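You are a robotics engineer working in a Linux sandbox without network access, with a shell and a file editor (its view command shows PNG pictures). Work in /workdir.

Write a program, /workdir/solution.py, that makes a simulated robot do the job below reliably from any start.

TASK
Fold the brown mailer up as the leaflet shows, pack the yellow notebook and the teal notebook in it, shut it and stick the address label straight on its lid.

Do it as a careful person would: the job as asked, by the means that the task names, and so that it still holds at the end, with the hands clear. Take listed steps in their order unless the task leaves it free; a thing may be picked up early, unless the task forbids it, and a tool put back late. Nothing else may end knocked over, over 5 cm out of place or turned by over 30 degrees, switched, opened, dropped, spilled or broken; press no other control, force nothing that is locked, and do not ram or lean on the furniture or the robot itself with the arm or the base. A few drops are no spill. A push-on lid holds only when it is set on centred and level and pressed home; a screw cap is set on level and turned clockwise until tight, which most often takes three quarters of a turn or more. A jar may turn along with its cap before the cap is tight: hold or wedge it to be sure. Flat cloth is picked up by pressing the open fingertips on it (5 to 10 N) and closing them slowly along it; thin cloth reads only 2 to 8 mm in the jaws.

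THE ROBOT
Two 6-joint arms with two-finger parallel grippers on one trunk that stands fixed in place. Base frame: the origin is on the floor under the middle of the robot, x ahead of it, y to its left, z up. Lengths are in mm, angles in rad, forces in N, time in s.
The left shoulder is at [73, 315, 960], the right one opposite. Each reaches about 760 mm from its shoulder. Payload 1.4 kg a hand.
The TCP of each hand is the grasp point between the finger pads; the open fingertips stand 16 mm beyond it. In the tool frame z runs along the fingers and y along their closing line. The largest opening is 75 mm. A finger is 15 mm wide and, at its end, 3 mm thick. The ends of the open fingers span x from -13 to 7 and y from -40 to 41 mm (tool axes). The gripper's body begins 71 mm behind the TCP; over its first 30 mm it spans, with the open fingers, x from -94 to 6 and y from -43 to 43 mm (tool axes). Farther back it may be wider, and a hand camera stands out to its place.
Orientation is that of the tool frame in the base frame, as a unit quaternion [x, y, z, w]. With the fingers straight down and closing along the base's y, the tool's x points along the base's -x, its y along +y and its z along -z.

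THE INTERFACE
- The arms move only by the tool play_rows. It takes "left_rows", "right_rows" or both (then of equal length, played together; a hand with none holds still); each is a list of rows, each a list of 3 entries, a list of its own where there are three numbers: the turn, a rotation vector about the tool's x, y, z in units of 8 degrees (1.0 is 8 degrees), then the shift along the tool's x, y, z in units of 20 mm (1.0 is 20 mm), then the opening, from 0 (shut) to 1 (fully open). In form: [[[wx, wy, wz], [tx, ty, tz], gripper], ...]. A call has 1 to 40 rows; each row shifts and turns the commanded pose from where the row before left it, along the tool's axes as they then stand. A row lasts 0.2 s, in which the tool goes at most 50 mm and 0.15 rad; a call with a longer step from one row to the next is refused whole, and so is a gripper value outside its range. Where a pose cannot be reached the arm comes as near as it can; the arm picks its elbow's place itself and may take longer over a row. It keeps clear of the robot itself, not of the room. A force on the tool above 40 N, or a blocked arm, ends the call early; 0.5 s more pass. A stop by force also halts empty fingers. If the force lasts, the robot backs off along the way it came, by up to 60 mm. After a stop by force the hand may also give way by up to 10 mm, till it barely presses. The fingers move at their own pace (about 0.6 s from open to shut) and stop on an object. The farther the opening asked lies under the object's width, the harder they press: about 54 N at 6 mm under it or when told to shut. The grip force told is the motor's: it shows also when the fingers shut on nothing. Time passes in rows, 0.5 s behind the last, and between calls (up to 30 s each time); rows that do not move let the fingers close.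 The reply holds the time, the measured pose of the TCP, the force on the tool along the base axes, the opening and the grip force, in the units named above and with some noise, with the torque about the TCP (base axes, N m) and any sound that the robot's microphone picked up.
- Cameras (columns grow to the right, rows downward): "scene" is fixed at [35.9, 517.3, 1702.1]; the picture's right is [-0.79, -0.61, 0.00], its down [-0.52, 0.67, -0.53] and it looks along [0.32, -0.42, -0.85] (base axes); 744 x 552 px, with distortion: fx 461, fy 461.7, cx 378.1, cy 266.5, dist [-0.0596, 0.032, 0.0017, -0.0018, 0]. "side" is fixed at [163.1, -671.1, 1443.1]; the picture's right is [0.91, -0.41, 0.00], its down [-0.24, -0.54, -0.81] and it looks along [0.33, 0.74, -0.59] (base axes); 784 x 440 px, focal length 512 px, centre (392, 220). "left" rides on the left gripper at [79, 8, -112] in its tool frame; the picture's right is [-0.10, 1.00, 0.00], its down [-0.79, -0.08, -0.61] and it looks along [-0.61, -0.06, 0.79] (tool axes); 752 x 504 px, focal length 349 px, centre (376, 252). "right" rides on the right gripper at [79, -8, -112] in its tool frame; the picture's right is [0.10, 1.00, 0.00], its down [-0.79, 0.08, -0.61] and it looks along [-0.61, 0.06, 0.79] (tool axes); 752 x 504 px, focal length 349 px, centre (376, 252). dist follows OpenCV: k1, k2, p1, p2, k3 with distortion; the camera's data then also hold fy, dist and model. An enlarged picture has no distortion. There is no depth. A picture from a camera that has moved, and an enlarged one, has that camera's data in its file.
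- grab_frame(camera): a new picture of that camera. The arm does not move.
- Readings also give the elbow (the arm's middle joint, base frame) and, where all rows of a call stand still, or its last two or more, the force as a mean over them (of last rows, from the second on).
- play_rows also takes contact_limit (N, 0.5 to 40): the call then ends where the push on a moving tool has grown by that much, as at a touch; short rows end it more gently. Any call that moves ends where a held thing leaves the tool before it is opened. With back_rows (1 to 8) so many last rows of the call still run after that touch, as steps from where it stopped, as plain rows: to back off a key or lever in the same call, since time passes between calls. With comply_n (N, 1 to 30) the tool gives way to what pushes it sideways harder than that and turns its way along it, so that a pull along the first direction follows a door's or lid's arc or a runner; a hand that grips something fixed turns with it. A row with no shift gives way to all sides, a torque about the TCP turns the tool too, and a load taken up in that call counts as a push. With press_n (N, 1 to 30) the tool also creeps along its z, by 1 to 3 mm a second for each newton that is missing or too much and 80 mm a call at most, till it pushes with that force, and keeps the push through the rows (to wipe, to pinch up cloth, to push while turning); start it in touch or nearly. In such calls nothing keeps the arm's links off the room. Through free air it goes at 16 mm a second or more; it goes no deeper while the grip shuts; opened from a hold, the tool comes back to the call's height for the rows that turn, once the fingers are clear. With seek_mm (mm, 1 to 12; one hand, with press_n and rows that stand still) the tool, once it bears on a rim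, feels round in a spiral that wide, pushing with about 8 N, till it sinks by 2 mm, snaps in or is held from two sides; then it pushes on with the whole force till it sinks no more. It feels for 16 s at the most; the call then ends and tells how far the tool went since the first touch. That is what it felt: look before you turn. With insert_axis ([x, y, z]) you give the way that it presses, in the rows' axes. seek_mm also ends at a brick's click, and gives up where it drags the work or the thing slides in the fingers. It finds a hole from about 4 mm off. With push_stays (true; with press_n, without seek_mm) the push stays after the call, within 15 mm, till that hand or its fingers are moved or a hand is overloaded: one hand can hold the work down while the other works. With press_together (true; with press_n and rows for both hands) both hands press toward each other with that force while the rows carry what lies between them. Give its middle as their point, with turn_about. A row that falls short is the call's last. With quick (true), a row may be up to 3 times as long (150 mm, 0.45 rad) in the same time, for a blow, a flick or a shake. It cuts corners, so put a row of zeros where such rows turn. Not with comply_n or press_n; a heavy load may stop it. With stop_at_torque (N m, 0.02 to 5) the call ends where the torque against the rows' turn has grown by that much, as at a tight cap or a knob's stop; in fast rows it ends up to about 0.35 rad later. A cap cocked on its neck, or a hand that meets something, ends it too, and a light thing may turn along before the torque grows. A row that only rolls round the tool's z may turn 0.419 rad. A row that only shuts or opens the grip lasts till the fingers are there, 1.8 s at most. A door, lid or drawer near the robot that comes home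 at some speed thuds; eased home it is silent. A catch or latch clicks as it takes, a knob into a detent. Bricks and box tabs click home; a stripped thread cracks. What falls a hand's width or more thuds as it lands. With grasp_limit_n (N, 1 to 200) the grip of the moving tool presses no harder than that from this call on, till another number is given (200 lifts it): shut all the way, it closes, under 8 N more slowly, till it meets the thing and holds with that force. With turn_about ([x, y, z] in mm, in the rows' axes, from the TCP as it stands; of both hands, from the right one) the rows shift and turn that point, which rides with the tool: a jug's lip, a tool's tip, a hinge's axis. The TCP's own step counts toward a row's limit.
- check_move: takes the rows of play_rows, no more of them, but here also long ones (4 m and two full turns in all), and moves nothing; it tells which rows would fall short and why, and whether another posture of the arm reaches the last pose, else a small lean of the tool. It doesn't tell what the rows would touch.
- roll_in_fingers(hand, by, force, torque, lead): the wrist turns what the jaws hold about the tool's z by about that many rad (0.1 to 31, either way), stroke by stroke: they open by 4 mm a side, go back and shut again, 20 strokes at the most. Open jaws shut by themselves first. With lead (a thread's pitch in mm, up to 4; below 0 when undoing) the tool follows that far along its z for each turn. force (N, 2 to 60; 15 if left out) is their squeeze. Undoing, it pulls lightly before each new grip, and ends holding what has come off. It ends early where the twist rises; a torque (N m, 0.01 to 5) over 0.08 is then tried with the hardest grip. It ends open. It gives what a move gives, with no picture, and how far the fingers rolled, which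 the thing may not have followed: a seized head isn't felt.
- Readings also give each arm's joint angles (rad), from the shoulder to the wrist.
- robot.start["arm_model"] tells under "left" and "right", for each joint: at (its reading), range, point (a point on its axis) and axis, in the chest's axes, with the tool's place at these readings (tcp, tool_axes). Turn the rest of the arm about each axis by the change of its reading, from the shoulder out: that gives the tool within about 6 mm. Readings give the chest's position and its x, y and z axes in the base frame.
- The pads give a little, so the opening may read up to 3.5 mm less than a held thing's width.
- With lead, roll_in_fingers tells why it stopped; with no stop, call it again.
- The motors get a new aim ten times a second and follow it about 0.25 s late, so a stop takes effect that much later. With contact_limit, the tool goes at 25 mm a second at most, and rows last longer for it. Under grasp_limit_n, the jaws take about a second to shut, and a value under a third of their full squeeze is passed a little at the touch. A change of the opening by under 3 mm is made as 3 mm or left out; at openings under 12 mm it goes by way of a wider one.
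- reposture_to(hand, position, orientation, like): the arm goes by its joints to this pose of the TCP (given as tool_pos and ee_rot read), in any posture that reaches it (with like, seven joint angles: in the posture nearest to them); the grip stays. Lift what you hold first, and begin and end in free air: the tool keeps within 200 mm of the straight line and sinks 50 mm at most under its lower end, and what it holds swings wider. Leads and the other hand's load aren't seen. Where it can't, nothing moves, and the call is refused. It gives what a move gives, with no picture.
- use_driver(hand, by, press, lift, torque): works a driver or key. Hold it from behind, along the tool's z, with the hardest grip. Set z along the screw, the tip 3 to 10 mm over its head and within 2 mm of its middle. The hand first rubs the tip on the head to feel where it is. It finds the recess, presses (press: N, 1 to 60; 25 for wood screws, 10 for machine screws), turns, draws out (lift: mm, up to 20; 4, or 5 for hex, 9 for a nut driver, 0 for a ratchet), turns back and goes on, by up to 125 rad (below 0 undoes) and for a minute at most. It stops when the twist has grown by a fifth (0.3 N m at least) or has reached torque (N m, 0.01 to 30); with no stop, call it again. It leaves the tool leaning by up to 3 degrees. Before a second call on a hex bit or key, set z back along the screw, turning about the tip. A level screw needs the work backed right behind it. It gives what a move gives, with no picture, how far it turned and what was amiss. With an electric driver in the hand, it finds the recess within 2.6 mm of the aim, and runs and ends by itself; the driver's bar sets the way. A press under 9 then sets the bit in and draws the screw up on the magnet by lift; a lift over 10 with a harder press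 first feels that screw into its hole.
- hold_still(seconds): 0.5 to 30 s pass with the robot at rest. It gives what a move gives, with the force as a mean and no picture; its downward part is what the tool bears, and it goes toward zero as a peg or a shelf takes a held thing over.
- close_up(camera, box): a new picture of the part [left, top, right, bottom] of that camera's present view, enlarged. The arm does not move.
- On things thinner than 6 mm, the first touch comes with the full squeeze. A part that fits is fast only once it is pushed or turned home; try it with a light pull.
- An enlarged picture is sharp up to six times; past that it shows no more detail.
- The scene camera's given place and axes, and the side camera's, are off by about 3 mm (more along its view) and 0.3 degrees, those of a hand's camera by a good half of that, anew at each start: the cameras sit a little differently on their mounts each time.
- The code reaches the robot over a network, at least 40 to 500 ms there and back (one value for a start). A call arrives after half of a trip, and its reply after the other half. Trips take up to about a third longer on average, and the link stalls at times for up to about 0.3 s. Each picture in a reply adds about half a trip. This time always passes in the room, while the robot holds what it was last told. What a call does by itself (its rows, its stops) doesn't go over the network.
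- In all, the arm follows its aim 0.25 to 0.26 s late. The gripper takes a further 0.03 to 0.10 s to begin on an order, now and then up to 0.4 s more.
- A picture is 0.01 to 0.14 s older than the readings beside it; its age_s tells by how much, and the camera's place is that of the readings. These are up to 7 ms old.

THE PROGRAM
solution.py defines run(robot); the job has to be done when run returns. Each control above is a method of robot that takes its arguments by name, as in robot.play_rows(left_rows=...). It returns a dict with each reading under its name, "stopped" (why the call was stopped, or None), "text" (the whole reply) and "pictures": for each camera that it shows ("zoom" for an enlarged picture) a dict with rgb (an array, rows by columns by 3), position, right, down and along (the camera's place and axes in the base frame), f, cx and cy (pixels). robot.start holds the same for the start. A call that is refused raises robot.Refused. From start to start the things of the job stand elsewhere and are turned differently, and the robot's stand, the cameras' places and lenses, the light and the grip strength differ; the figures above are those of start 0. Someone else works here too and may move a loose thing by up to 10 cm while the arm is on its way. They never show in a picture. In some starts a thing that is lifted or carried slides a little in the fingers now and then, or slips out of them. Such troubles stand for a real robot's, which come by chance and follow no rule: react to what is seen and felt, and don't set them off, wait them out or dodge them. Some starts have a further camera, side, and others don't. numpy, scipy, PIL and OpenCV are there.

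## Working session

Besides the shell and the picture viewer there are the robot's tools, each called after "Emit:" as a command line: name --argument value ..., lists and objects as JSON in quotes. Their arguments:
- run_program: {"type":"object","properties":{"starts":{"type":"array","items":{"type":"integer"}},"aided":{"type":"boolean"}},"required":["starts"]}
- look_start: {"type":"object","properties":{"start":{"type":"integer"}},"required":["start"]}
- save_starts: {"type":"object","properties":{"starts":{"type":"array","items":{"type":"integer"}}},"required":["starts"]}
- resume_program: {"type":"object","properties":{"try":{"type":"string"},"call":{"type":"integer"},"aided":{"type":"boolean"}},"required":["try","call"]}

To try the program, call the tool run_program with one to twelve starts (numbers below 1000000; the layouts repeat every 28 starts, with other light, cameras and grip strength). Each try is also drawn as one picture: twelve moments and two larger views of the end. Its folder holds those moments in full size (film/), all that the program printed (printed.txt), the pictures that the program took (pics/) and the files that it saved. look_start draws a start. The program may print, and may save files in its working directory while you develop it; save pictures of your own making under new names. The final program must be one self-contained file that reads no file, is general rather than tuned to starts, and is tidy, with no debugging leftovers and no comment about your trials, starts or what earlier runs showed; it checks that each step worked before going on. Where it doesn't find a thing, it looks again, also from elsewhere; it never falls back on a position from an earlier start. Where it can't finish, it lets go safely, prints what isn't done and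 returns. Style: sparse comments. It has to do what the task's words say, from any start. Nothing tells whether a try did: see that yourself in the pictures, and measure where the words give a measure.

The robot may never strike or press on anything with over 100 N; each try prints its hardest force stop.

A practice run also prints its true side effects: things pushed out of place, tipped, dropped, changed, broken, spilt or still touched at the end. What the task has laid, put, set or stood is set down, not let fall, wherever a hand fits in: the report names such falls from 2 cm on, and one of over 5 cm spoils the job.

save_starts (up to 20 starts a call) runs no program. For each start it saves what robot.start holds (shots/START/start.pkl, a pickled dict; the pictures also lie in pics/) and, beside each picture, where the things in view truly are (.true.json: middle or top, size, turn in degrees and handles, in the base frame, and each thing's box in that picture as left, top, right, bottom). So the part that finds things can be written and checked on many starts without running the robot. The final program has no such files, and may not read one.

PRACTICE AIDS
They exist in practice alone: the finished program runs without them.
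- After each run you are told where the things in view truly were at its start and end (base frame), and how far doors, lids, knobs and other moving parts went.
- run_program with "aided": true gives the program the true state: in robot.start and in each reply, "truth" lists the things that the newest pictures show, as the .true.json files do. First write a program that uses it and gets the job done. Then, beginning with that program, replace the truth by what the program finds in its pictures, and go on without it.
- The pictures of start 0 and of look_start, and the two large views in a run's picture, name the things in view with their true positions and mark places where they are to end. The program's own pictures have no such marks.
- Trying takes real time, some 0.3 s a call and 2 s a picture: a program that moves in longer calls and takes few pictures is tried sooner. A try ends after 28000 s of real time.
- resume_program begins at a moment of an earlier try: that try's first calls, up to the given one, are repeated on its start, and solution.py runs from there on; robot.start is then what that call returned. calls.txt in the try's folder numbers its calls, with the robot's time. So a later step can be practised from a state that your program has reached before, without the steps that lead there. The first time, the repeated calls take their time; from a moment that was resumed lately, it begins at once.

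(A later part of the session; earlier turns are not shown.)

```bash
cd /workdir && cat plan.py sight.py
```

```text
TABLE = 760.0
RANDOM = np.random.default_rng(1)


class Stuck(Exception):
    pass


def other(hand):
    return HANDS[hand == 'left']


def optimise(score, lo, hi, tries=120, enough=np.inf):
    """Random search for the best score within bounds."""
    lo, hi = np.array(lo, float), np.array(hi, float)
    best = (score((lo + hi) / 2), (lo + hi) / 2)
    for k in range(2 * tries):
        if best[0] >= enough:
            break
        if k < tries:
            x = lo + (hi - lo) * RANDOM.random(len(lo))
        else:
            x = np.clip(best[1] + (hi - lo) * RANDOM.normal(size=len(lo)) * 0.15 * (2.1 - k / tries), lo, hi)
        best = max(best, (score(x), x), key=lambda pair: pair[0])
    return best


class Mover(Rig):
    """A rig that knows what stands around it and finds free ways."""

    def __init__(self, robot):
        super().__init__(robot)
        self.things = {'stand': STAND}

    def body(self, hand, q=None, opening=None):
        arm = self[hand]
        q = arm.q if q is None else q
        q = q + arm.sag(q)
        T = arm.true(q)
        return hand_solids(arm, T, arm.grip if opening is None else opening, q + arm.errors[:6], True) + [(s, T @ P) for s, P in arm.load]

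    def around(self, hand, skip=()):
        return [part for name, parts in self.things.items() if name not in skip for part in parts] + self.body(other(hand))

    def room(self, hand, q, opening, around, far=30.0):
        parts = self.body(hand, q, opening)
        moving = parts[:17] + parts[20:]
        return min(gap(moving, around, far), gap(parts[:13], parts[17:20], far), lowest(moving) - TABLE)

    def way_to(self, hand, T, opening, margin=14.0):
        """Joint angles along a free way from here to T, or None."""
        arm, around = self[hand], self.around(hand)
        ends = [arm.q, arm.joints_for(T)]
        near = [min(margin, self.room(hand, q, opening, around) - 1) for q in ends]
        reach = np.array([450, 400, 300, 200, 180, 100])

        def free(a, b):
            n = int(np.abs(b - a) @ reach / 22) + 1
            for k in sorted(range(1, n + 1), key=lambda k: -(k & -k)):
                q = a + (b - a) * k / n
                need = min([margin] + [m + np.abs(q - e) @ reach / 12 for m, e in zip(near, ends)])
                if self.room(hand, q, opening, around, margin) < need:
                    return False
            return True

        if free(*ends):
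            return ends
        trees = [[[q]] for q in ends]
        for k in range(700):
            mine, theirs = trees[k % 2], trees[1 - k % 2]
            way = mine[RANDOM.integers(len(mine))]
            lift = pose(None, (RANDOM.normal(size=3) * 0.5 + Z) * RANDOM.uniform(20, 150))
            q = arm.ik(lift @ arm.fk(way[-1]))[0] + RANDOM.normal(size=6) * RANDOM.choice([0, 20, 60]) / reach
            q = np.clip(q + (ends[1 - k % 2] - q) * RANDOM.random(6) * (k % 3 == 2), arm.LO + 0.1, arm.HI - 0.1)
            if q[2] < 0.45 or abs(arm.fk(q)[1, 3]) > 500 or not free(way[-1], q):
                continue
            mine.append(way + [q])
            for rest in sorted(theirs, key=lambda w: np.abs(w[-1] - q) @ reach)[:3]:
                if free(q, rest[-1]):
                    way = (mine[-1] + rest[::-1])[::-1 if k % 2 else 1]
                    for i in range(len(way) - 2, 0, -1):
                        if free(way[i - 1], way[i + 1]):
                            del way[i]
                    return way

    def travel(self, hand, T, opening=None, rest=1, pace=1.0):
        arm = self[hand]
        opening = arm.grip if opening is None else opening
        way = self.way_to(hand, T, max(opening, arm.grip)) or self.way_to(hand, T, opening, 6.0)
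        if way is None:
            raise Stuck(f'the {hand} hand finds no free way')
        plan = []
        for a, b in zip(way, way[1:]):
            poses = [arm.fk(a + (b - a) * s) for s in np.linspace(0, 1, 9)]
            steps = [inv(A) @ B for A, B in zip(poses, poses[1:])]
            n = int(8 / pace * max(max(np.linalg.norm(D[:3, 3]) / 34, np.linalg.norm(rotvec(D[:3, :3])) / 0.12) for D in steps)) + 1
            plan += [(a + (b - a) * min(k / n, 1), opening, np.zeros(3)) for k in range(1, n + 2)]
        arm.goal = T
        if not self.drive({hand: plan}, 4 if arm.unsure else max(rest - 1, 0)):
            return False
        if arm.unsure:  # after a stop, the command shows only in where the arm comes to rest in free air
            print('resync', hand, (arm.fk(arm.q + arm.DRAG * arm.way) - arm.cmd)[:3, 3])  #DEV
            arm.cmd, arm.unsure = arm.fk(arm.q + arm.DRAG * arm.way), False
            return self.drive({hand: plan[-1:]}, rest)
        return True

    def bodies(self, hand, station=None):
        """The arm as it truly stands at a station (or now), and as it is commanded there."""
        arm = self[hand]
        if station is None:
            return self.body(hand), hand_solids(arm, arm.cmd, arm.grip, whole=True)
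        T, opening, push = station
        q = arm.joints_for(T)
        return self.body(hand, q, opening), hand_solids(arm, arm.command(q, push, 0), opening, whole=True)

    def clearance(self, hand, station, mate, card, far=20.0):
        """The least of the room around the hand and its reach to spare (both about in mm)."""
        far = min(far, 100 * self[hand].slack(station[0]))
        if far < 0:
            return far - 30
        real, told = self.bodies(hand, station)
        things = [part for name, parts in self.things.items() if name != 'mailer' for part in parts]
        for first, second in ((real[:17] + real[20:], things + mate[0]), (told[:19], mate[1][:19]), (told[:17], STAND), (told[:13], told[17:20])):
            far = min(far, gap(first, second, max(far, 1)))
        far = min(far, 5 + 2 * gap(real[:17], card, max(far / 2 - 2.5, 1)))
        twist = np.linalg.norm(rotvec(real[8][1][:3, :3].T @ told[8][1][:3, :3]))
        return min(far, lowest(real[8:17]) - TABLE + 5, 200 * (0.42 - twist))

    def fit(self, hand, make, best, spread):
        """make(*numbers) gives (station, the other arm, card to keep clear of) for moments of a move. Finds numbers near the best that leave room."""
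        best, spread, top = np.array(best, float), np.array(spread, float), [-np.inf]

        def score(x):
            cost, room = 3 * np.linalg.norm((x - best) / np.maximum(spread, 1e-9)), 20
            for moment in make(*x):
                room = min(room, self.clearance(hand, *moment, max(room, 1)))
                if room - cost < top[0]:
                    break
            top[0] = max(top[0], room - cost)
            return room - cost

        mark, x = optimise(score, best - spread, best + spread, enough=17.5)
        room = min(self.clearance(hand, *moment) for moment in make(*x))
        print('fit', hand, x, round(room, 1))  #DEV
        return mark if room > 5 else -np.inf, x

    def choose(self, hand, make, best, spread):
        mark, x = self.fit(hand, make, best, spread)
        if mark == -np.inf:
            raise Stuck(f'there is no room for the {hand} hand')
        return x

    def either(self, make, best, spread, hands=HANDS):
        """Like choose, for a move of one hand alone; make gives (station, card). Parks the other hand and returns the better one too."""
        found = {}
        for h in hands:
            mate = self.bodies(other(h), (self.home(other(h)), 1, 0 * Z))
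            found[h] = self.fit(h, lambda *x: [(s, mate, card) for s, card in make(*x)], best, spread)
            if found[h][0] >= 17.5:
                break
        hand = max(found, key=lambda h: found[h][0])
        if found[hand][0] == -np.inf:
            raise Stuck('there is no room for a hand')
        self.park(other(hand))
        return hand, found[hand][1]

    def home(self, hand):
        return pose(aim([0.3, 0, -1], -X), [290, 370 * self[hand].s, 1010])

    def park(self, hand):
        if np.abs(self[hand].true() - self.home(hand)).max() > 15:
            self.travel(hand, self.home(hand))


def across(view, P, along, out, T=None):
    """Picture positions of edge points, with the edges' normals there that point to the side of out."""
    uv = view.project(P, T)
    t = view.project(P + along, T) - uv
    n = np.c_[t[:, 1], -t[:, 0]] / np.maximum(np.linalg.norm(t, axis=1, keepdims=True), 1e-6)
    return uv, n * np.where(((view.project(P + out, T) - uv) * n).sum(1, keepdims=True) < 0, -1, 1)


def match_outline(view, B, T, reach):
    """The flat blank's outline in a view: model points, where they show, and the normals."""
    out = FLAT_OUT @ B[:3, :3].T
    uv, n = across(view, apply(B, FLAT), np.cross(Z, out), out, T)
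    shift, ok = find_edges(view, view.warm, uv, n, reach, 5 if view.f[0] < 600 else 3)
    ok &= view.inside(uv, 3)
    return FLAT[ok], (uv + shift[:, None] * n)[ok], n[ok]


def align(view, B, reaches):
    """Matches the outline while the camera is let go where the picture says."""
    T = view.T
    for reach in reaches:
        P, seen, n = match = match_outline(view, B, T, reach)
        if len(P) < 30:
            return None
        miss = lambda d: ((view.project(apply(B, P), nudge(T, d)) - seen) * n).sum(1)
        d, _ = solve(miss, np.zeros(6), [1e-4] * 3 + [0.05] * 3, (np.zeros(6), [0.03] * 3 + [6] * 3), max(reach / 2, 1))
        good = (np.abs(miss(d)) < 1.2).sum()
        T = nudge(T, d)
    return match if good > max(60, 0.7 * len(P)) else None


class Eyes:
    """Takes pictures with true camera poses, and learns those poses from the flat blank."""

    def __init__(self, rig):
        self.rig, self.robot = rig, rig.robot
        self.whole = {c: View(p) for c, p in rig.robot.start['pictures'].items()}
        self.offsets = {c: np.eye(4) for c in self.whole if c not in HANDS}

    def shoot(self, camera, around=None, size=260.0):
        """A new view; of a fixed camera enlarged about a point, if one is given."""
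        whole = self.whole[camera]
        if around is not None and camera not in HANDS:
            T = self.offsets[camera] @ whole.T
            half = np.minimum(max(size * whole.f[0] / np.linalg.norm(around - T[:3, 3]), 60) * np.array([1, 0.8]), [whole.w / 2, whole.h / 2])
            uv = np.clip(whole.project(around, T), half, [whole.w, whole.h] - half)
            view = View(self.robot.close_up(camera=camera, box=[int(v) for v in np.r_[uv - half, uv + half]])['pictures']['zoom'], whole.gain)
        else:
            view = View(self.robot.grab_frame(camera=camera)['pictures'][camera])
        return self.mount(view, camera)

    def preview(self, camera, q=None):
        """A view without its picture: where the camera would be and what the robot would hide."""
        return self.mount(copy.copy(self.whole[camera]), camera, q)

    def mount(self, view, camera, q=None):
        rig = self.rig
        view.camera, view.told = camera, view.T
        if camera in HANDS:
            view.q = rig[camera].loaded() if q is None else q + rig[camera].sag(q)
        self.place(view)
        own = [] if camera not in HANDS else rig.body(camera, q, rig[camera].width / 75 if q is None else 0)
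        view.hide(own[:9] + own[20:] + [part for h in HANDS if h != camera for part in rig.body(h, opening=rig[h].width / 75)])
        return view

    def place(self, view):
        view.T = self.rig[view.camera].camera(view.q) if view.camera in HANDS else self.offsets[view.camera] @ view.told

    def look_pose(self, hand, target, direction, distance, turn):
        """The tool pose from which the free part of the hand's picture shows the target."""
        R = aim(direction, [np.cos(turn), np.sin(turn), 0]) @ rot(Y * 0.33)
        return pose(R, target - unit(direction) * distance - R @ self.rig[hand].mount[:3, 3])

    def outlooks(self, hand, target, count, distances, slant=0.9):
        """Free poses, with their joint angles, from which the hand's camera shows a target."""
        rig, arm, found = self.rig, self.rig[hand], []
        around = rig.around(hand)
        for _ in range(60 * count):
            way = np.r_[RANDOM.uniform(-slant, slant, 2), -1]
            T = self.look_pose(hand, target + RANDOM.uniform(-30, 30, 3) * [1, 1, 0], way, RANDOM.uniform(*distances), RANDOM.uniform(0, 2 * np.pi))
            if T[0, 3] < 570 and abs(T[1, 3]) < 470 and arm.slack(T) > 0.15 and rig.room(hand, arm.joints_for(T), 0, around) >= 25:
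                found.append((arm.joints_for(T), T))
                if len(found) == count:
                    break
        return found

    def peek(self, hands, target, worth, distances=(220, 380)):
        """Takes a picture from where it is worth the most; worth judges a preview."""
        rig, options = self.rig, []
        for h in hands:
            options.append((worth(self.preview(h)), h, None))
            for q, T in self.outlooks(h, target, 60 // len(hands), distances, 1.2):
                options.append((worth(self.preview(h, q)) - 0.15 - 0.05 * np.abs(q - rig[h].q).sum(), h, T))
        for _, hand, T in sorted(options, key=lambda option: -option[0]):
            try:
                if T is None or rig.travel(hand, T, 0, rest=3):
                    break
            except Stuck:
                pass
        return self.shoot(hand)

    def regard(self, hand, T, marks, views=(), normal=Z):
        """A picture of marks at a pose, as square to them as can be and from a new direction."""
        P = apply(T, np.vstack([P for *_, P in marks]))
        middle = P.mean(0)

        def worth(view):
            way = view.T[:3, 3] - middle
            known = max([0.8] + [unit(way) @ unit(v.T[:3, 3] - middle) for v in views])
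            return view.share(P) * (3 + 2 * min(unit(way) @ T[:3, :3] @ normal, 0.8) - np.linalg.norm(way) / 300) - 5 * known

        return self.peek([hand], middle, worth, (190, 380))

    def tour(self, hand, target, count):
        """Poses that show the target from postures as different as can be."""
        found, chosen = self.outlooks(hand, target, 70, (270, 400)), [(self.rig[hand].q, None)]
        for _ in range(min(count, len(found))):
            chosen.append(max(found, key=lambda f: min(np.linalg.norm((f[0] - c[0]) * [2, 2, 2, 1, 1, 0.7]) for c in chosen)))
        order, left = chosen[:1], chosen[1:]
        while left:
            order.append(left.pop(int(np.argmin([np.abs(c[0] - order[-1][0]).sum() for c in left]))))
        return [T for _, T in order[1:]]

    def fit_arm(self, hand, B, matches):
        arm = self.rig[hand]
        miss = lambda e: np.concatenate([((v.project(apply(B, P), arm.camera(v.q, e)) - seen) * n).sum(1) for v, (P, seen, n) in matches])
        for scale in (30, 6, 2):
            arm.errors, _ = solve(miss, arm.errors, arm.SIGMA * 1e-3, (np.zeros(18), arm.SIGMA), scale)

    def fit_all(self, B, matches):
        """Both arms' errors, the fixed cameras and the blank's pose together."""
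        rig, cameras = self.rig, list(self.offsets)

        def unpack(x):
            moves = {c: nudge(self.whole[c].T, x[39 + 6 * i:45 + 6 * i]) @ inv(self.whole[c].T) for i, c in enumerate(cameras)}
            return flat_pose(*x[36:39]), dict(zip(HANDS, (x[:18], x[18:36]))), moves

        def miss(x):
            B, errors, moves = unpack(x)
            at = lambda v: rig[v.camera].camera(v.q, errors[v.camera]) if v.camera in HANDS else moves[v.camera] @ v.told
            return np.concatenate([((v.project(apply(B, P), at(v)) - seen) * n).sum(1) for v, (P, seen, n) in matches])

        sigma = np.r_[Arm.SIGMA, Arm.SIGMA, 100, 100, 1, ([0.006] * 3 + [3, 3, 6]) * len(cameras)]
        mean = np.r_[np.zeros(36), B[:2, 3], yaw_of(B), np.zeros(6 * len(cameras))]
        x = np.r_[rig['left'].errors, rig['right'].errors, mean[36:]]
        for scale in (12, 3):
            x, _ = solve(miss, x, sigma * 1e-3, (mean, sigma), scale)
        B, errors, self.offsets = unpack(x)
        for h in HANDS:
            rig[h].errors, rig[h].goal = errors[h], None
        return B, np.median(np.abs(miss(x)))

    def find_blank(self):
        """The flat blank's rough pose, and the views that showed it."""
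        for h in HANDS:
            self.rig.park(h)
        views = [self.shoot(c) for c in self.whole]
        for k in range(4):
            for T in self.tour(HANDS[k % 2], np.array([440, 0, TABLE]), min(k, 1)):
                self.rig.travel(HANDS[k % 2], T, 0, rest=3)
                views.append(self.shoot(HANDS[k % 2]))
                self.rig.park(HANDS[k % 2])
            score, B = locate(views, mailer_marks({}), np.arange(0, 360, 4), (450, 50), (250, 400))
            print('blank', score, B[:2, 3])  #DEV
            if score > 0.9:
                return B
        raise Stuck('the flat mailer is not in sight')

    def calibrate(self):
        """Returns the blank's pose and the views taken."""
        rig, B = self.rig, self.find_blank()
        middle, views, matches = apply(B, [0, 50, 0]), [], []
        for h in HANDS:
            mine = []
            for T in self.tour(h, middle, 9):
                for c in self.offsets:
                    shown = self.preview(c).share(apply(B, FLAT))
                    if shown > max([0.4] + [v.shown + 0.2 for v in views if v.camera == c]):
                        views.append(self.shoot(c, middle, 310))
                        views[-1].shown = shown
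                        matches.append((views[-1], align(views[-1], B, (24, 16, 10, 6, 4, 3))))
                        print('cal', c, round(shown, 2), matches[-1][1] and len(matches[-1][1][0]))  #DEV
                rig.travel(h, T, 0, rest=3)
                views.append(self.shoot(h))
                match = align(views[-1], B, (40, 30, 20, 12, 8, 5, 3, 2)[2 * (len(mine) > 2):])
                if match:
                    mine.append((views[-1], match))
                    self.fit_arm(h, B, mine)
            print('cal', h, [len(m[1][0]) for m in mine])  #DEV
            if len(mine) < 5:
                raise Stuck(f'the {h} camera does not show the mailer well enough')
            matches += mine
            rig.park(h)
        matches = [m for m in matches if m[1]]
        self.offsets = {c: T for c, T in self.offsets.items() if any(v.camera == c for v, _ in matches)}
        views = [v for v in views if v.camera in (*HANDS, *self.offsets)]
        for _ in range(2):
            B, miss = self.fit_all(B, matches)
            for view in views:
                self.place(view)
            matches = [(v, match_outline(v, B, v.T, 3)) for v in views]
        print('cal', B[:2, 3], np.degrees(yaw_of(B)), miss)  #DEV
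        return B, views
```

```bash
cd /workdir && cat track.py
```

```text
NAMES = list(PANELS)
CORNER = np.array([-215.0, -125.0])


def _chart():
    """The number of the panel at each half millimetre of the flat blank."""
    chart = np.full((840, 860), 255, np.uint8)
    for i, (*_, outline) in enumerate(PANELS.values()):
        cv2.fillPoly(chart, [np.int32((outline[:, :2] - CORNER) * 32 - 8)], i, shift=4)
    return chart


CHART = _chart()


def charted(P, chart=CHART):
    ij = np.clip((P[..., :2] - CORNER) * 2, 0, [859, 839]).astype(int)
    return chart[ij[..., 1], ij[..., 0]]


def _rims(step=5.0):
    """Points on the cut edges and creases: panel, place, outward direction, and whether it is a crease."""
    rows = []
    for i, (parent, point, axis, outline) in enumerate(PANELS.values()):
        for a, b in zip(outline, np.roll(outline, -1, 0)):
            n, out = max(1, round(np.linalg.norm(b - a) / step)), np.cross(unit(b - a), Z)
            for p in a + (b - a) * (np.arange(n)[:, None] + 0.5) / n:
                if charted(p + out) == 255 and not (abs(p[0]) > 198 and abs(abs(p[1]) - 33) < 14):
                    rows.append([i, *p, *out, 0])
                elif parent and np.linalg.norm(np.cross(p - point, axis)) < 0.1:
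                    rows += [[i, *p, *out, s] for s in (1, -1)]
    rows = np.array(rows)
    return rows[:, 0].astype(int), rows[:, 1:4], rows[:, 4:7], rows[:, 7]


def _lineage():
    """Which panels each crease carries."""
    carries = np.eye(len(NAMES), dtype=bool)
    for i, (parent, *_) in enumerate(PANELS.values()):
        if parent:
            carries[:, i] |= carries[:, NAMES.index(parent)]
    return carries


RIM_PANEL, RIM, RIM_OUT, RIM_CREASE = _rims()
CARRIES = _lineage()


def stacked(B, angles):
    return np.array(list(panel_poses(B, angles).values()))


def dot(a, b):
    return np.einsum('...i,...i->...', a, b)


def first_hit(poses, eye, P):
    """How far before each point the ray from the eye meets card (mm); -inf if it meets none."""
    R = poses[:, :3, :3]
    start, ways = np.einsum('kji,kj->ki', R, eye - poses[:, :3, 3])[:, None], (P - eye) @ R
    t = -start[..., 2] / np.where(np.abs(ways[..., 2]) < 1e-6, 1e-6, ways[..., 2])
    met = (charted(start + t[..., None] * ways) == np.arange(len(R))[:, None]) & (t > 0)
    return (1 - np.where(met, t, np.inf).min(0)) * np.linalg.norm(P - eye, axis=1)


def shown_edges(view, T, poses, panels):
    """Edges at which the card's colour ends in a view: panel, place, direction across, and both in the picture."""
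    keep = panels[RIM_PANEL]
    panel, crease, eye = RIM_PANEL[keep], RIM_CREASE[keep], T[:3, 3]
    R = poses[panel, :3, :3]
    P, out, normal = np.einsum('nij,nj->ni', R, RIM[keep]) + poses[panel, :3, 3], np.einsum('nij,nj->ni', R, RIM_OUT[keep]), R[:, :, 2]
    across = np.cross(np.cross(normal, out), P - eye)
    slant = np.linalg.norm(across, axis=1) / np.linalg.norm(P - eye, axis=1)
    across *= (np.where(crease != 0, crease, np.where(dot(across, out) < 0, -1, 1)) / np.linalg.norm(across, axis=1))[:, None]
    face = 1.5 * normal * np.sign(dot(eye - P, normal))[:, None]
    band = np.where((crease == 0) & (dot(eye - P, out) > 0), 2 * np.abs(dot(face, across)), 0)
    near = np.where((crease != 0)[:, None], P + 1.5 * across, P + face)
    own, inside, beyond = first_hit(poses, eye, np.vstack([near, near - 3 * across, near + (band[:, None] + 2.5) * across])).reshape(3, -1)
    free = (own < 2) & (beyond < 2) & (slant > 0.35)
    falls, rises = free & (inside > -np.inf) & ((beyond == -np.inf) | (band > 1.5)), free & (beyond > -np.inf) & (band > 1.5)
    panel, Q, across = np.r_[panel[falls], panel[rises]], np.vstack([near[falls], (P - face)[rises]]), np.vstack([across[falls], -across[rises]])
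    uv = view.project(Q, T)
    step = view.project(Q + across, T) - uv
    seen = view.inside(uv, 4) & ((Q - eye) @ T[:3, 2] > 60)
    if seen.any():
        seen &= sample(view.hidden, uv, 1) < 0.01
    return panel[seen], Q[seen], across[seen], uv[seen], step[seen]


def steps_in_colour(view, uv, step, reach):
    """Where the card's colour falls most near each edge point (mm across), and by what share."""
    scale = np.linalg.norm(step, axis=1)[:, None, None]
    t = np.linspace(-reach, reach, 2 * int(min(reach * 2, 14)) + 1)
    line, half = uv[:, None] + t[:, None] * step[:, None], step[:, None] / scale * np.maximum(1.1, scale * max(0.8, t[1] - t[0]))
    before, after = sample(view.warm, line - half), sample(view.warm, line + half)
    fall = np.where((sample(view.hidden, line, 1) < 0.01) & (before < 150), before - after, 0)
    k, i = np.arange(len(uv)), np.argmax(fall * (1 - 0.5 * (t / reach) ** 2), 1).clip(1, len(t) - 2)
    a, b, c = fall[k, i - 1], fall[k, i], fall[k, i + 1]
    return t[i] + np.clip((a - c) / np.minimum(a - 2 * b + c, -1e-6) / 2, -1, 1) * (t[1] - t[0]), b / (np.abs(before[k, i]) + 25)


def rates(poses, panel, Q, across):
    """How edge points move across with the mailer's x, y and turn and with each crease (per mm or degree)."""
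    points = np.array([apply(T, 0 * Z if p[1] is None else p[1]) for T, p in zip(poses, PANELS.values())])
    axes = np.array([T[:3, :3] @ (Z if p[2] is None else p[2]) for T, p in zip(poses, PANELS.values())])
    turns = dot(np.cross(axes, Q[:, None] - points), across[:, None]) * CARRIES[:, panel].T
    return np.c_[across[:, :2], np.radians(turns)]


def system(view, poses, panel, Q, across, step):
    """The rates of edge points with the state and with the camera's turn and shift, and their noise."""
    camera = -np.c_[np.cross(Q - view.T[:3, 3], across), across]
    return rates(poses, panel, Q, across), camera, np.hypot(0.6, 0.5 / np.linalg.norm(step, axis=1))


class Tracker:
    """Fits the mailer's place and creases to the edges in some views. The state is x, y, yaw and the creases, in mm and degrees."""
    WOBBLE = np.array([0.003] * 3 + [0.8] * 3)

    def __init__(self, views, state, sigma, covered=()):
        self.views, self.mean, self.sigma, self.state = views, state.copy(), sigma, state.copy()
        self.nudges, self.spread = np.zeros((len(views), 6)), np.diag(sigma ** 2)
        self.panels = np.array([name not in covered for name in NAMES])

    @staticmethod
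    def pack(B, angles):
        return np.r_[B[:2, 3], np.degrees(yaw_of(B)), [angles[name] for name in NAMES[1:]]]

    @staticmethod
    def unpack(state):
        return flat_pose(*state[:2], np.radians(state[2])), dict(zip(NAMES[1:], state[3:]))

    def edges(self, state, panels=True):
        poses = stacked(*self.unpack(state))
        for k, view in enumerate(self.views):
            T = pose(rot(self.nudges[k, :3]) @ view.T[:3, :3], view.T[:3, 3] + self.nudges[k, 3:])
            found = shown_edges(view, T, poses, self.panels & panels)
            if len(found[0]):
                yield k, view, poses, found

    def foresee(self, view):
        """How many edge points a further view would show, and the variances of the state with it."""
        poses = stacked(*self.unpack(self.state))
        panel, Q, across, _, step = shown_edges(view, view.T, poses, self.panels)
        *parts, noise = system(view, poses, panel, Q, across, step)
        J, n = np.hstack(parts) / (3 * noise[:, None]), len(self.state)
        H = J.T @ J + np.diag(np.r_[np.zeros(n), self.WOBBLE ** -2.0])
        H[:n, :n] += np.linalg.inv(self.spread)
        return len(Q), np.diag(np.linalg.inv(H))[:n]

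    def fit(self, reaches, panels=True):
        """Leaves the covariance of the state, and per panel the edge points looked for and found."""
        n = len(self.state)
        prior = np.r_[self.sigma, np.tile(self.WOBBLE, len(self.views))] ** -2.0
        for reach in reaches:
            rows, misses, noises = [np.zeros((0, len(prior)))], [[]], [[]]
            self.sought, self.found = np.zeros((2, len(NAMES)))
            for k, view, poses, (panel, Q, across, uv, step) in self.edges(self.state, panels):
                miss, share = steps_in_colour(view, uv, step, reach)
                J, ok = np.zeros((len(Q), len(prior))), share > 0.13
                J[:, :n], J[:, n + 6 * k:n + 6 * k + 6], noise = system(view, poses, panel, Q, across, step)
                rows, misses, noises = rows + [J[ok]], misses + [miss[ok]], noises + [noise[ok]]
                self.sought += np.bincount(panel, minlength=len(NAMES))
                self.found += np.bincount(panel[ok & (np.abs(miss) < 1.8 * noise)], minlength=len(NAMES))
            J, miss, noise = np.vstack(rows), np.concatenate(misses), np.concatenate(noises)
            off, change = np.r_[self.state - self.mean, self.nudges.ravel()], np.zeros(len(prior))
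            for width in (0.7 * reach, 0.5 * reach, 0.35 * reach, 0.35 * reach):
                weight = 0.25 / noise ** 2 / (1 + ((miss - J @ change) / np.maximum(width, 1.5 * noise)) ** 2) ** 2
                H = J.T @ (J * weight[:, None]) + np.diag(prior)
                change = np.linalg.solve(H, J.T @ (weight * miss) - prior * off)
            self.state += change[:n]
            self.nudges += change[n:].reshape(-1, 6)
        self.spread = np.linalg.inv(H)[:n, :n]

    def agreement(self, state, panels):
        """Edge points found less those missed, plus the card-coloured area that the state explains."""
        total, poses = 0.0, stacked(*self.unpack(state))
        for _, view, _, (_, _, _, uv, step) in self.edges(state, panels):
            total += (np.clip(steps_in_colour(view, uv, step, 2.0)[1] / 0.3, 0, 1) - 0.45).sum()
        for view in self.views:
            seen = view.shows('card')[::4, ::4]
            mask = np.zeros(seen.shape, np.uint8)
            for T, (*_, outline) in zip(poses, PANELS.values()):
                cv2.fillPoly(mask, [np.int32(np.clip(view.project(apply(T, outline)), -3000, 3000) * 4)], 1, shift=4)
            total += (mask * seen).sum() * (4 * np.linalg.norm(poses[0, :3, 3] - view.T[:3, 3]) / view.f[0]) ** 2 / 80
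        return total

    def search(self, ranges):
        """Fits the panels that have stayed, then tries each loose crease over its range."""
        loose = [i for i, name in enumerate(NAMES) if name in ranges]
        self.fit((16, 10, 6, 4, 3), ~CARRIES[loose].any(0))
        for i in loose:
            later = [j for j in loose if j > i]
            panels = CARRIES[i] & ~CARRIES[later].any(0)
            length = max(np.linalg.norm(np.cross(RIM[panels[RIM_PANEL]] - PANELS[NAMES[i]][1], PANELS[NAMES[i]][2]), axis=1))
            tries = np.tile(self.state, (int(np.radians(np.ptp(ranges[NAMES[i]])) * length / 3.5) + 2, 1))
            tries[:, i + 2] = np.linspace(*ranges[NAMES[i]], len(tries))
            self.state = max(tries, key=lambda s: self.agreement(s, panels) - 0.5 * ((s[i + 2] - self.mean[i + 2]) / self.sigma[i + 2]) ** 2)
            self.fit((4,), ~CARRIES[later].any(0))
        self.fit((6, 4, 3, 2.5, 2.5))
        return self.found.sum() / (self.sought.sum() + 20)


def plane(z, x=(-100, 1100), y=(-700, 700), mm=4.0):
    xs, ys = np.meshgrid(np.arange(*x, mm), np.arange(*y, mm))
    return np.stack([xs, ys, np.full(xs.shape, z)], -1)


def flat_pose(x, y, yaw):
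    return pose(rot(Z * yaw), [x, y, TABLE + 1.5])


def yaw_of(T):
    return np.arctan2(T[1, 0], T[0, 0])


def patch(colour, sign, xs, ys, zs):
    """Marks: points above the table at which a colour is to show (sign 1) or not to show (-1)."""
    return [(colour, sign, np.array([(x, y, z - 1.5) for x in np.atleast_1d(xs) for y in np.atleast_1d(ys) for z in np.atleast_1d(zs)], float))]


def book_marks(colour, y=0.0, edge=4):
    xs, zs, ends = np.linspace(edge - 73, 73 - edge, 13), (44, 60, 76, 92), np.array([-73 - edge, 73 + edge])
    return patch(colour, 1, xs, y, zs) + patch(colour, -1, ends, y, zs) + patch(colour, -1, xs, y, 104 + edge) + patch(colour, -1, xs, [y - 14, y + 14], 124)


def flat_book_marks(colour, z):
    xs, ys = np.linspace(-68, 68, 12), np.linspace(-38, 38, 7)
    return patch(colour, 1, xs, ys, z) + patch(colour, -1, [-79, 79], ys, z) + patch(colour, -1, xs, [-53, 53], z)


def label_marks(edge=3.0, z=75, ground='bright'):
    xs, ys, both = np.linspace(-26, 26, 14), np.linspace(-5, 38, 12), np.array([-1, 1])
    rim = patch(ground, 1, (30 - edge) * both, ys, z) + patch(ground, 1, xs, 42.5 - edge, z)
    return rim + patch(ground, -1, (30 + edge) * both, ys, z) + patch(ground, -1, xs, 42.5 + edge, z)


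FEEDER_MARKS = (label_marks(4) + patch('bright', 1, [-26, 26], np.linspace(-38, -10, 8), 75) + patch('bright', 1, np.linspace(-20, 20, 6), np.linspace(-12, 30, 6), 75)
                + patch('bright', -1, [-48, 48], np.linspace(0, 88, 8), 75) + patch('bright', -1, np.linspace(-40, 40, 6), [65, 85], 75))


def mailer_marks(angles):
    poses = stacked(np.eye(4), angles)
    inner = plane(0, (-200, 204), (-108, 276), 12).reshape(-1, 3)
    inner = inner[charted(inner) < 255]
    rim = np.flatnonzero(RIM_CREASE == 0)[::2]
    moved = lambda panel, P: np.einsum('nij,nj->ni', poses[panel, :3, :3], P) + poses[panel, :3, 3]
    return [('card', 1, moved(charted(inner), inner)), ('card', -1, moved(RIM_PANEL[rim], RIM[rim] + 10 * RIM_OUT[rim]))]


def likeness(views, marks, T):
    """How well marks at a pose match: 1 for each view in which all do."""
    total = sum(sign * sample(view.shows(colour), view.project(apply(T, P))).sum() for view in views for colour, sign, P in marks)
    return total / sum(len(P) for *_, P in marks)


def polish(views, marks, T, steps=(4, 2, 1)):
    best = likeness(views, marks, T)
    for step in steps:
        for _ in range(8):
            tries = [T @ pose(rot(Z * d[2] / 50), [*d[:2], 0]) for d in step * np.r_[np.eye(3), -np.eye(3)]]
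            score, k = max((likeness(views, marks, tried), k) for k, tried in enumerate(tries))
            if score <= best:
                break
            best, T = score, tries[k]
    return best, T


def locate(views, marks, yaws, around=(450, 0), span=(400, 680)):
    """The best pose on the table for marks, with its likeness; yaws are in degrees."""
    n, layers = int(max(np.hypot(*P[:, :2].T).max() for *_, P in marks) / 4) + 2, {}
    box = [(c - s - 4 * n, c + s + 4 * n + 1) for c, s in zip(around, np.broadcast_to(span, 2))]
    for colour, sign, P in marks:
        for level in np.unique(P[:, 2] // 16):
            layers.setdefault((colour, level), []).extend((*p, sign) for p in P[P[:, 2] // 16 == level])
    maps = []
    for (colour, _), rows in layers.items():
        rows = np.array(rows)
        grid = plane(TABLE + 1.5 + rows[:, 2].mean(), *box)
        maps.append((rows, cv2.blur(sum(sample(view.shows(colour), view.project(grid)) for view in views), (2, 2), anchor=(0, 0))))
    best = (-np.inf, None)
    for yaw in np.radians(yaws):
        score = 0
        for rows, seen in maps:
            shape, ij = np.zeros((2 * n + 1, 2 * n + 1), np.float32), ((rows[:, :3] @ rot(Z * yaw).T)[:, :2] / 4 + n).astype(int)
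            np.add.at(shape, (ij[:, 1], ij[:, 0]), rows[:, 3])
            score = score + cv2.matchTemplate(seen, shape, cv2.TM_CCORR)
        i, j = np.unravel_index(score.argmax(), score.shape)
        if score[i, j] > best[0]:
            best = (score[i, j], flat_pose(*grid[i + n, j + n, :2], yaw))
    return polish(views, marks, best[1])


def table_edge(views):
    """The x at which the table begins, from the views that don't show its front."""
    grid, votes = plane(TABLE, (150, 420), (-320, 320), 3), 0
    for view in views:
        seen = sample(view.shows('bright'), view.project(grid))
        steps = np.minimum(seen[:, 3:], -seen[:, :-3]).clip(0).sum(0)
        votes = votes + steps * np.where(view.T[0, 3] > grid[0, 3:, 0] - 30, 1, 0.2)
    return grid[0, np.argmax(np.convolve(votes, [1, 2, 1], 'same')), 0] + 4.5, votes.max()
```

```bash
cd /workdir && sed -n 1,330p job.py
```

```text
def at(R, p, tip=TIP):
    """The tool pose with orientation R that has a point of the tool at p."""
    return pose(R, np.asarray(p, float) - R @ np.asarray(tip, float))


def up(height):
    return pose(None, height * Z)


def tool(toward, lean, camera):
    """Fingers leaning from straight down toward a bearing, the camera at another bearing (degrees)."""
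    a, t, c = np.radians([toward, lean, camera])
    return rot(t * np.array([np.sin(a), -np.cos(a), 0])) @ aim(-Z, [np.cos(c), np.sin(c), 0])


def standing(R, p, opening=0.0, tip=TIP):
    """Like at, with the lowest point of the fingers at the height of p."""
    T = at(R, p, tip)
    return up(p[2] - lowest([(f, T @ pose(None, [0, s * 37.5 * opening, 0])) for s in (1, -1) for f in FINGERS[s]])) @ T


def station(frame, T, opening=0.0, push=0 * Z):
    """A tool pose and its push, given in a frame that may be a mirror image."""
    return frame @ T @ np.diag([1, np.sign(np.linalg.det(frame)), 1, 1]), opening, frame[:3, :3] @ push


FRONT, BACK, SIDE = pose(rot(Z * np.pi), -62.5 * Y), pose(None, 62.5 * Y), pose(rot(-Z * np.pi / 2), 98.2 * X)


def radial(angle):
    """Along a flap folded by an angle about the x axis, and square to it in the way it folds."""
    c, s = np.cos(np.radians(angle)), np.sin(np.radians(angle))
    return np.array([0, c, s]), np.array([0, -s, c])


def bearing(angle, inward, forward):
    along, square = radial(angle)
    return forward * square - inward * along


def pusher(angle, length, depth, lean, camera=0, x=0.0, slant=0.0, width=0.0):
    """The leading finger behind such a flap, reaching in under its edge by depth."""
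    along, square = radial(angle)
    gape = np.radians(max(0, 83 - lean - angle))
    p = x * X + (length - depth * np.cos(gape)) * along - (1.5 + depth * np.sin(gape)) * square
    R = rot(-X * np.radians(lean)) @ tool(180, slant, camera)
    T = at(R, p, [0, -(2.5 + width / 2) * np.sign(R[1, 1]), 16])
    return up(max(0, -1.5 - lowest([(FINGERS[s][0], T) for s in (1, -1)]))) @ T


def against(name, P, T):
    """T moved square to a panel at P until the shut fingers touch its outer face."""
    points = apply(inv(P) @ T, np.vstack([TIP] + [f.points for s in (1, -1) for f in FINGERS[s][:2]]))
    near = CARD[name].distance(points * [1, 1, 0]) < 0
    return pose(None, P[:3, 2] * (-1.5 - points[near | (np.arange(len(points)) == 0), 2].max())) @ T

BOOK = block((-73, 73), (-4, 4), (-47, 47))


class Job:
    side = 1  #DEV
    def __init__(self, robot):
        self.rig = Mover(robot)
        self.eyes = Eyes(self.rig)
        self.side = 1
        self.B, self.angles = None, dict.fromkeys(list(PANELS)[1:], 0.0)

    def update(self):
        self.rig.things['mailer'] = card_solids(self.B, self.angles)

    def calibrate(self):
        self.B, views = self.eyes.calibrate()
        self.update()

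    def look(self):
        self.fake_look()

    def put(self, hand, T, opening, force, height=30):
        self.rig.travel(hand, up(height) @ T, opening)
        self.rig.go(hand, (up(4) @ T, opening, 0 * Z), (T, opening, -force * Z), step=10)

    def lift(self, *hands, height=35):
        now = {h: self.rig[h].true() for h in hands}
        self.rig.follow({h: [(T, None, 0 * Z), up(height) @ T] for h, T in now.items()}, step=15)

    def drag(self, way, force):
        """Slides the mailer along as much of a way (poses of its floor) as one stroke allows."""
        rig, options = self.rig, []
        for hand in HANDS:
            for x, y, camera in np.ndindex(3, 6, 12):
                T = standing(tool(0, 0, 30 * camera), [50 * x - 50, 40 * y - 30, 1.5], 1.0)
                slack = []
                for B in way:
                    slack.append(min(rig[hand].slack(B @ T), ((B @ T)[0, 3] - self.rim - 45) / 100))
                    if slack[-1] < 0.1:
                        break
                n = int(np.sum(np.array(slack) >= 0.1))
                if n > 1:
                    options.append((n + min(*slack[:n], 0.4) - np.hypot(50 * x - 50, 40 * y - 80) / 400, n, hand, T))
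        for _, n, hand, T in sorted(options, key=lambda o: -o[0]):
            around = rig.around(hand, ['mailer'])
            if all(rig.room(hand, rig[hand].joints_for(up(1) @ B @ T), 1, around) > 3 for B in way[:n]):
                break
        else:
            raise Stuck('no hand reaches the mailer')
        self.put(hand, way[0] @ T, 1, force)
        stations = []
        for A, B in zip(way, way[1:n]):
            move = (B @ T - A @ T)[:3, 3]
            turn = 37 * abs(wrap(yaw_of(B) - yaw_of(A)))
            stations.append((B @ T, 1, force * (0.45 * move / np.hypot(np.linalg.norm(move), turn) - Z)))
        rig.go(hand, *stations, step=16, turn=0.12, rest=1)
        self.note('dragged', hand)  #DEV
        self.lift(hand)
        self.B = way[n - 1]
        self.update()
        return hand

    def move_to(self, x, y, yaw, force=10):
        self.rim = 270
        goal = flat_pose(x, y, np.radians(yaw))
        self.rig.park(self.drag([blend(self.B, goal, s) for s in np.linspace(0, 1, 8)], force))
        self.look()

    def frame(self, side):
        return self.B @ np.diag([side, 1., 1, 1])

    def hold(self, hand, frame, mates, best, spread, push, height=1.5):
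        """Presses shut fingers on the card, clear of the other arm's coming postures."""
        way = lambda x, y, *turn: station(frame, standing(tool(*turn), [x, y, height]), 0, push)
        found = way(*self.rig.choose(hand, lambda *x: [(way(*x), *mate) for mate in mates], best, spread))
        self.put(hand, found[0], 0, -push[2])
        self.rig.go(hand, found)

    def sweep(self, hand, frame, way, angle, end, force, most, step=16):
        """Pushes a flap round its crease; way(angle, force) is the station there. Returns the angle and force reached."""
        arm = self.rig[hand]
        for _ in range(int((end - angle) / step) + 5):
            target = min(angle + step, end)
            if not self.rig.go(hand, way(target, force), step=8):
                break
            goal, tip = (apply(inv(frame) @ T, arm.tip) for T in (arm.goal, arm.bent()))
            lag = np.degrees(wrap(np.arctan2(goal[2], goal[1]) - np.arctan2(tip[2], tip[1])))
            self.note(f'sweep {target:.0f} lag {lag:.0f} rho {np.hypot(*tip[1:]):.0f}/{np.hypot(*goal[1:]):.0f} R {force:.1f}')  #DEV
            angle, force = target - lag, np.clip(force + 0.002 * lag * np.hypot(*goal[1:]), 0, most)
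            if target == end and lag < 3:
                break
        return angle, force

    def edge(self, frame, panel, point):
        """Angle and distance of a point of a panel, seen from the crease of a frame."""
        p = apply(inv(frame) @ panel_poses(self.B, self.angles)[panel], point)
        return np.degrees(np.arctan2(p[2], p[1])), np.hypot(*p[1:])

    def card(self, *skip, **angles):
        """The card to keep clear of; the upright lid may be pushed back a little."""
        return card_solids(self.B, {**self.angles, 'back': min(self.angles['back'], 78), **angles}, skip)

    def prier(self, frame, length, x, tilt=8.0, slant=0.0):
        """Stations at which the pad of an open finger bears on the cut edge of a flap."""
        def way(angle, force=0, inward=0, away=0 * Z):
            along, square = radial(angle)
            T = at(rot(-X * np.radians(tilt)) @ tool(180, slant, 0), x * X + length * along - 1.5 * square + away, TIP - 37.5 * Y)
            return station(frame, T, 1, bearing(angle, inward, force))
        return way

    def pry(self, hand, way, tops, force):
        """Lifts a flat flap by friction: a little, so that the pad can get below its edge, then far enough to leave a set."""
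        rig = self.rig
        rig.travel(hand, way(0, 0, 0, [0, 8, 25])[0], 1)
        for top in tops:
            rig.go(hand, way(0, 0, 0, [0, 8, 4]), way(0, -5, 0, [0, 8, 0]), step=7, rest=1)
            rig.go(hand, way(0, -4, 3, [0, 8, 0]), *[way(0, -4, 7.5)] * 2, way(0, -4, 6.5), way(0, 0, 6.5), step=5, rest=1)
            arc = np.linspace(0, top, int(top / 6) + 1)[1:]
            rig.go(hand, *[way(angle, force * min(1, angle / 15), np.interp(angle, [16, 28], [6.5, 3.5])) for angle in arc], step=10, rest=8)
            self.note('pried', hand)  #DEV
            rig.go(hand, way(0.4 * top, 0, 2), way(0.4 * top), way(0.4 * top, 0, 0, [0, 12, 0]), step=14)
            self.note('let go')  #DEV
        rig.go(hand, way(0.4 * top, 0, 0, [0, 12, 30]), step=14)

    def pry_front(self):
        """One finger stands on the floor while the other squeezes the wall's edge and tips it up."""
        rig, frame = self.rig, self.frame(self.side)
        way = lambda x, tilt, width=60, force=22, inward=0: station(frame, at(tool(-90, tilt, 0), [x, 0.5 * width - 77, 1.5], TIP - width / 2 * Y), width / 75, inward * Y - force * Z)
        hand, (x, top) = rig.either(lambda x, top: [(way(x, tilt), []) for tilt in (0, top)], [55, 28], [25, 4])
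        rig.travel(hand, up(25) @ way(x, -3, 75)[0], 1)
        for _ in range(4):
            rig[hand].tip = TIP - 22 * self.side * Y
            rig.go(hand, (up(4) @ way(x, -3, 75)[0], 1, 0 * Z), way(x, -3, 75, 22, 4), step=10)
            rig.jaws(hand, 0.7, grasp_limit_n=19)
            self.note(f"shut {rig.reply[hand + '_grasp_force']}", hand)  #DEV
            rig[hand].tip = TIP - 45 * self.side * Y
            T, _, push = way(x, top, 66, 21, 4)
            rig.go(hand, (T, 0.7, push), turn=0.065)
            self.note(f"pried {rig.reply[hand + '_grasp_force']}", hand)  #DEV
            rig.go(hand, way(x, top, 75, 0), up(18) @ way(x, top, 75)[0], up(18) @ way(x, -3, 75)[0], grasp_limit_n=200)
            self.look()
            frame = self.frame(self.side)
            if self.angles['front'] > 14:
                break
        rig[hand].tip = TIP
        self.lift(hand)

    def fold_back(self):
        rig, hand, frame = self.rig, HANDS[self.side > 0], self.frame(self.side) @ BACK
        length, first = 212.5, 10

        def way(angle, force, inward=0, away=0 * Z):
            T = pusher(angle, length, np.interp(angle, [60, 85, 105, 130], [first, 40, 75, 174]), np.interp(angle, [0, 30, 90], [10, 20, 35]), 0, 20)
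            return station(frame, pose(None, away) @ T, 0, bearing(angle, inward, force))

        mates = [(rig.bodies(hand, way(angle, force)), self.card('floor', back=min(angle, 143))) for angle, force in ((155, 10), (110, 2))]
        rig.travel(hand, way(0, 0, 0, [0, 10, 110])[0], 1)
        self.hold(other(hand), self.frame(self.side), mates, [20, -30, 110, 42, 20], [30, 5, 25, 8, 30], np.array([0, 2, -21]))
        for _ in range(4):
            rig[hand].tip = TIP - 37.5 * self.side * Y
            self.pry(hand, self.prier(frame, 212.5, 20), (10, 36), 1.3)
            rig[hand].tip = TIP
            self.look()
            frame = self.frame(self.side) @ BACK
            start, length = self.edge(frame, 'tuck', [0, 275, 0])
            if start > 3:
                break
        else:
            raise Stuck('the lid does not come up')
        first = np.clip(length * np.sin(np.radians(start)) - 3, 4, 18)
        rig.go(hand, way(start, 0, 0, [0, 18, 30]), way(start, 0, 0, [0, 18, 0]), way(start, 0), step=10)
        self.note('under', hand, other(hand))  #DEV
        self.sweep(hand, frame, way, start, 105, 1.3, 2.4, step=20)
        rig.go(hand, *[way(angle, force, 0.7 * force) for angle, force in ((110, 1.9), (117, 2.6), (124, 3.8), (130, 5.5))], step=10, rest=1)
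        self.note('slid', hand, other(hand))  #DEV
        self.sweep(hand, frame, way, 130, 155, 6, 12, step=12)
        rig.wait(10)
        self.note('over', hand, other(hand))  #DEV
        rig.go(hand, way(130, 3), *[way(angle, 0) for angle in (118, 105, 90)], way(90, 0, 0, [0, 30, 60]), step=16)
        self.lift(other(hand), height=60)
        self.look()

    def fold_front(self):
        rig, hand, frame = self.rig, HANDS[self.side < 0], self.frame(self.side) @ FRONT
        start = self.angles['front']
        assert start > 8  #DEV
        depth = np.clip(48 * np.sin(np.radians(start)) - 3, 4, 12)

        def way(angle, force, inward=None, away=0 * Z):
            T = pusher(angle, 48, np.interp(angle, [60, 90], [depth, 10]), np.interp(angle, [20, 140], [18, 30]), 180, 40, -10)
            return station(frame, pose(None, away) @ T, 0, bearing(angle, np.interp(angle, [25, 60], [5, 0]) if inward is None else inward, force))

        rig.travel(hand, way(start, 0, 0, [0, 40, 70])[0], 0)
        mates = [(rig.bodies(hand, way(angle, 7)), self.card('floor', 'outerL', 'outerR', front=angle)) for angle in (150, 20, 50, 90, 130)]
        self.hold(other(hand), self.frame(self.side), mates, [60, 15, 200, 15, 0], [30, 20, 90, 20, 80], np.array([0, -4.5, -24]))
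        rig.travel(hand, way(start, 0, 0, [0, 12, 20])[0], 0)
        rig.go(hand, way(start, 0, 0, [0, 12, 0]), way(start, 0), step=5)
        self.note('touch', hand, other(hand))  #DEV
        self.sweep(hand, frame, way, start, 155, 5, 12)
        rig.wait(8)
        self.note('over', hand, other(hand))  #DEV
        rig.go(hand, way(130, 3), way(105, 0), way(82, 0), way(82, 0, 0, [0, 15, 40]), step=15)
        self.lift(other(hand), height=60)
        self.look()

    def carry(self, way):
        """Takes the mailer by its front wall and slides it along as much of a way as one stroke allows."""
        rig, angle = self.rig, self.angles['front']
        grip = lambda x, slant, camera, lean: FRONT @ at(rot(X * np.radians(angle - 90 + lean)) @ tool(0, slant, 180 * (camera > 0)), x * X + 24 * radial(angle + lean)[0])
        for n in range(len(way), 1, -1):
            moments = [(way[n - 1], 38), (way[0], 38)] + [(B, 0) for B in way[:n]]
            make = lambda *x: [((up(rise) @ B @ grip(*x), 0.3, 0 * Z), card_solids(B, self.angles, ['front'])) for B, rise in moments]
            try:
                hand, found = rig.either(make, [0, 0, 0, 12], [55, 25, 50, 10])
                break
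            except Stuck:
                if n == 2:
                    raise
        T = grip(*found)
        above = up(38) @ T
        rig.travel(hand, self.B @ above, 0.5)
        rig.go(hand, self.B @ T)
        rig.jaws(hand, 0, grasp_limit_n=20)
        self.note('gripped', hand)  #DEV
        rig.go(hand, *[B @ T for B in way[1:n]], step=18, rest=2)
        self.B = way[n - 1]
        self.update()
        rig.jaws(hand, 0.5, grasp_limit_n=200)
        rig.go(hand, self.B @ above)
        rig.park(hand)
        self.look()
        return n == len(way)

    def turn(self, x, y, yaw):
        goal = flat_pose(x, y, np.radians(yaw))
        while not self.carry([blend(self.B, goal, s) for s in np.linspace(0, 1, 5)]):
            pass

    def seen_from(self, side):
        """The angles of the mailer, mirrored if side is -1."""
        swap = str.maketrans('LR', 'RL') if side < 0 else {}
        return {name.translate(swap): angle for name, angle in self.angles.items()}

    def touch(self, side, name, point, R, force=0, rise=0, **angles):
        """The station at which shut fingers push on the outer face of a panel."""
        P = panel_poses(np.eye(4), {**self.seen_from(side), **angles})[name]
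        T = against(name, P, at(R, apply(P, [*point, -1.5])))
        return station(self.frame(side), up(rise) @ T, 0, force * P[:3, 2])

    def ear_way(self, side, name, toward, lean, camera, turn):
        sign = 1 if name == 'bear' else -1
        return lambda angle, *push: self.touch(side, name + 'R', (135, 86 * sign), tool(toward, lean, camera - sign * turn * angle), *push, **{name + 'R': angle})

    def flap_way(self, side, first):
        frame = self.frame(side) @ SIDE

        def way(angle, force, inward=0, away=0 * Z):
            width = np.interp(angle, [50, 90], [0, 52])
            lean, slant = np.interp(angle, [10, 40, 90, 160], [14, 20, 20, 0]), np.interp(angle, [10, 70], [12, 33])
            T = pusher(angle, 101, np.interp(angle, [50, 90], [first, 15]), lean, 0, np.interp(angle, [10, 80], [30, 4]), slant, width)
            return station(frame, pose(None, away) @ T, width / 75, bearing(angle, inward, force))
        return way

    def roll_way(self, side, angle, force, outward=0):
        T = pusher(angle, 53, np.interp(angle, [90, 180], [13, 16]), np.interp(angle, [90, 160], [20, 0]), 0, 4, 33, 52)
        return station(self.frame(side) @ SIDE @ up(48), T, 52 / 75, bearing(angle, outward, force))

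    def wipe_way(self, side, height, force=0, inner=None, tilt=0.0):
        inner, outer = inner or np.interp(height, [30, 52], [-26, -35]), np.interp(height, [36, 45], [3, 15]) + 0.6 * tilt
        T = at(rot(X * np.radians(tilt)) @ tool(180, 33, 0), [4, (inner + outer) / 2, height])
        return station(self.frame(side) @ SIDE, T, (outer - inner) / 75, -force * Z - np.interp(height, [25, 45], [0, 1]) * Y)
```

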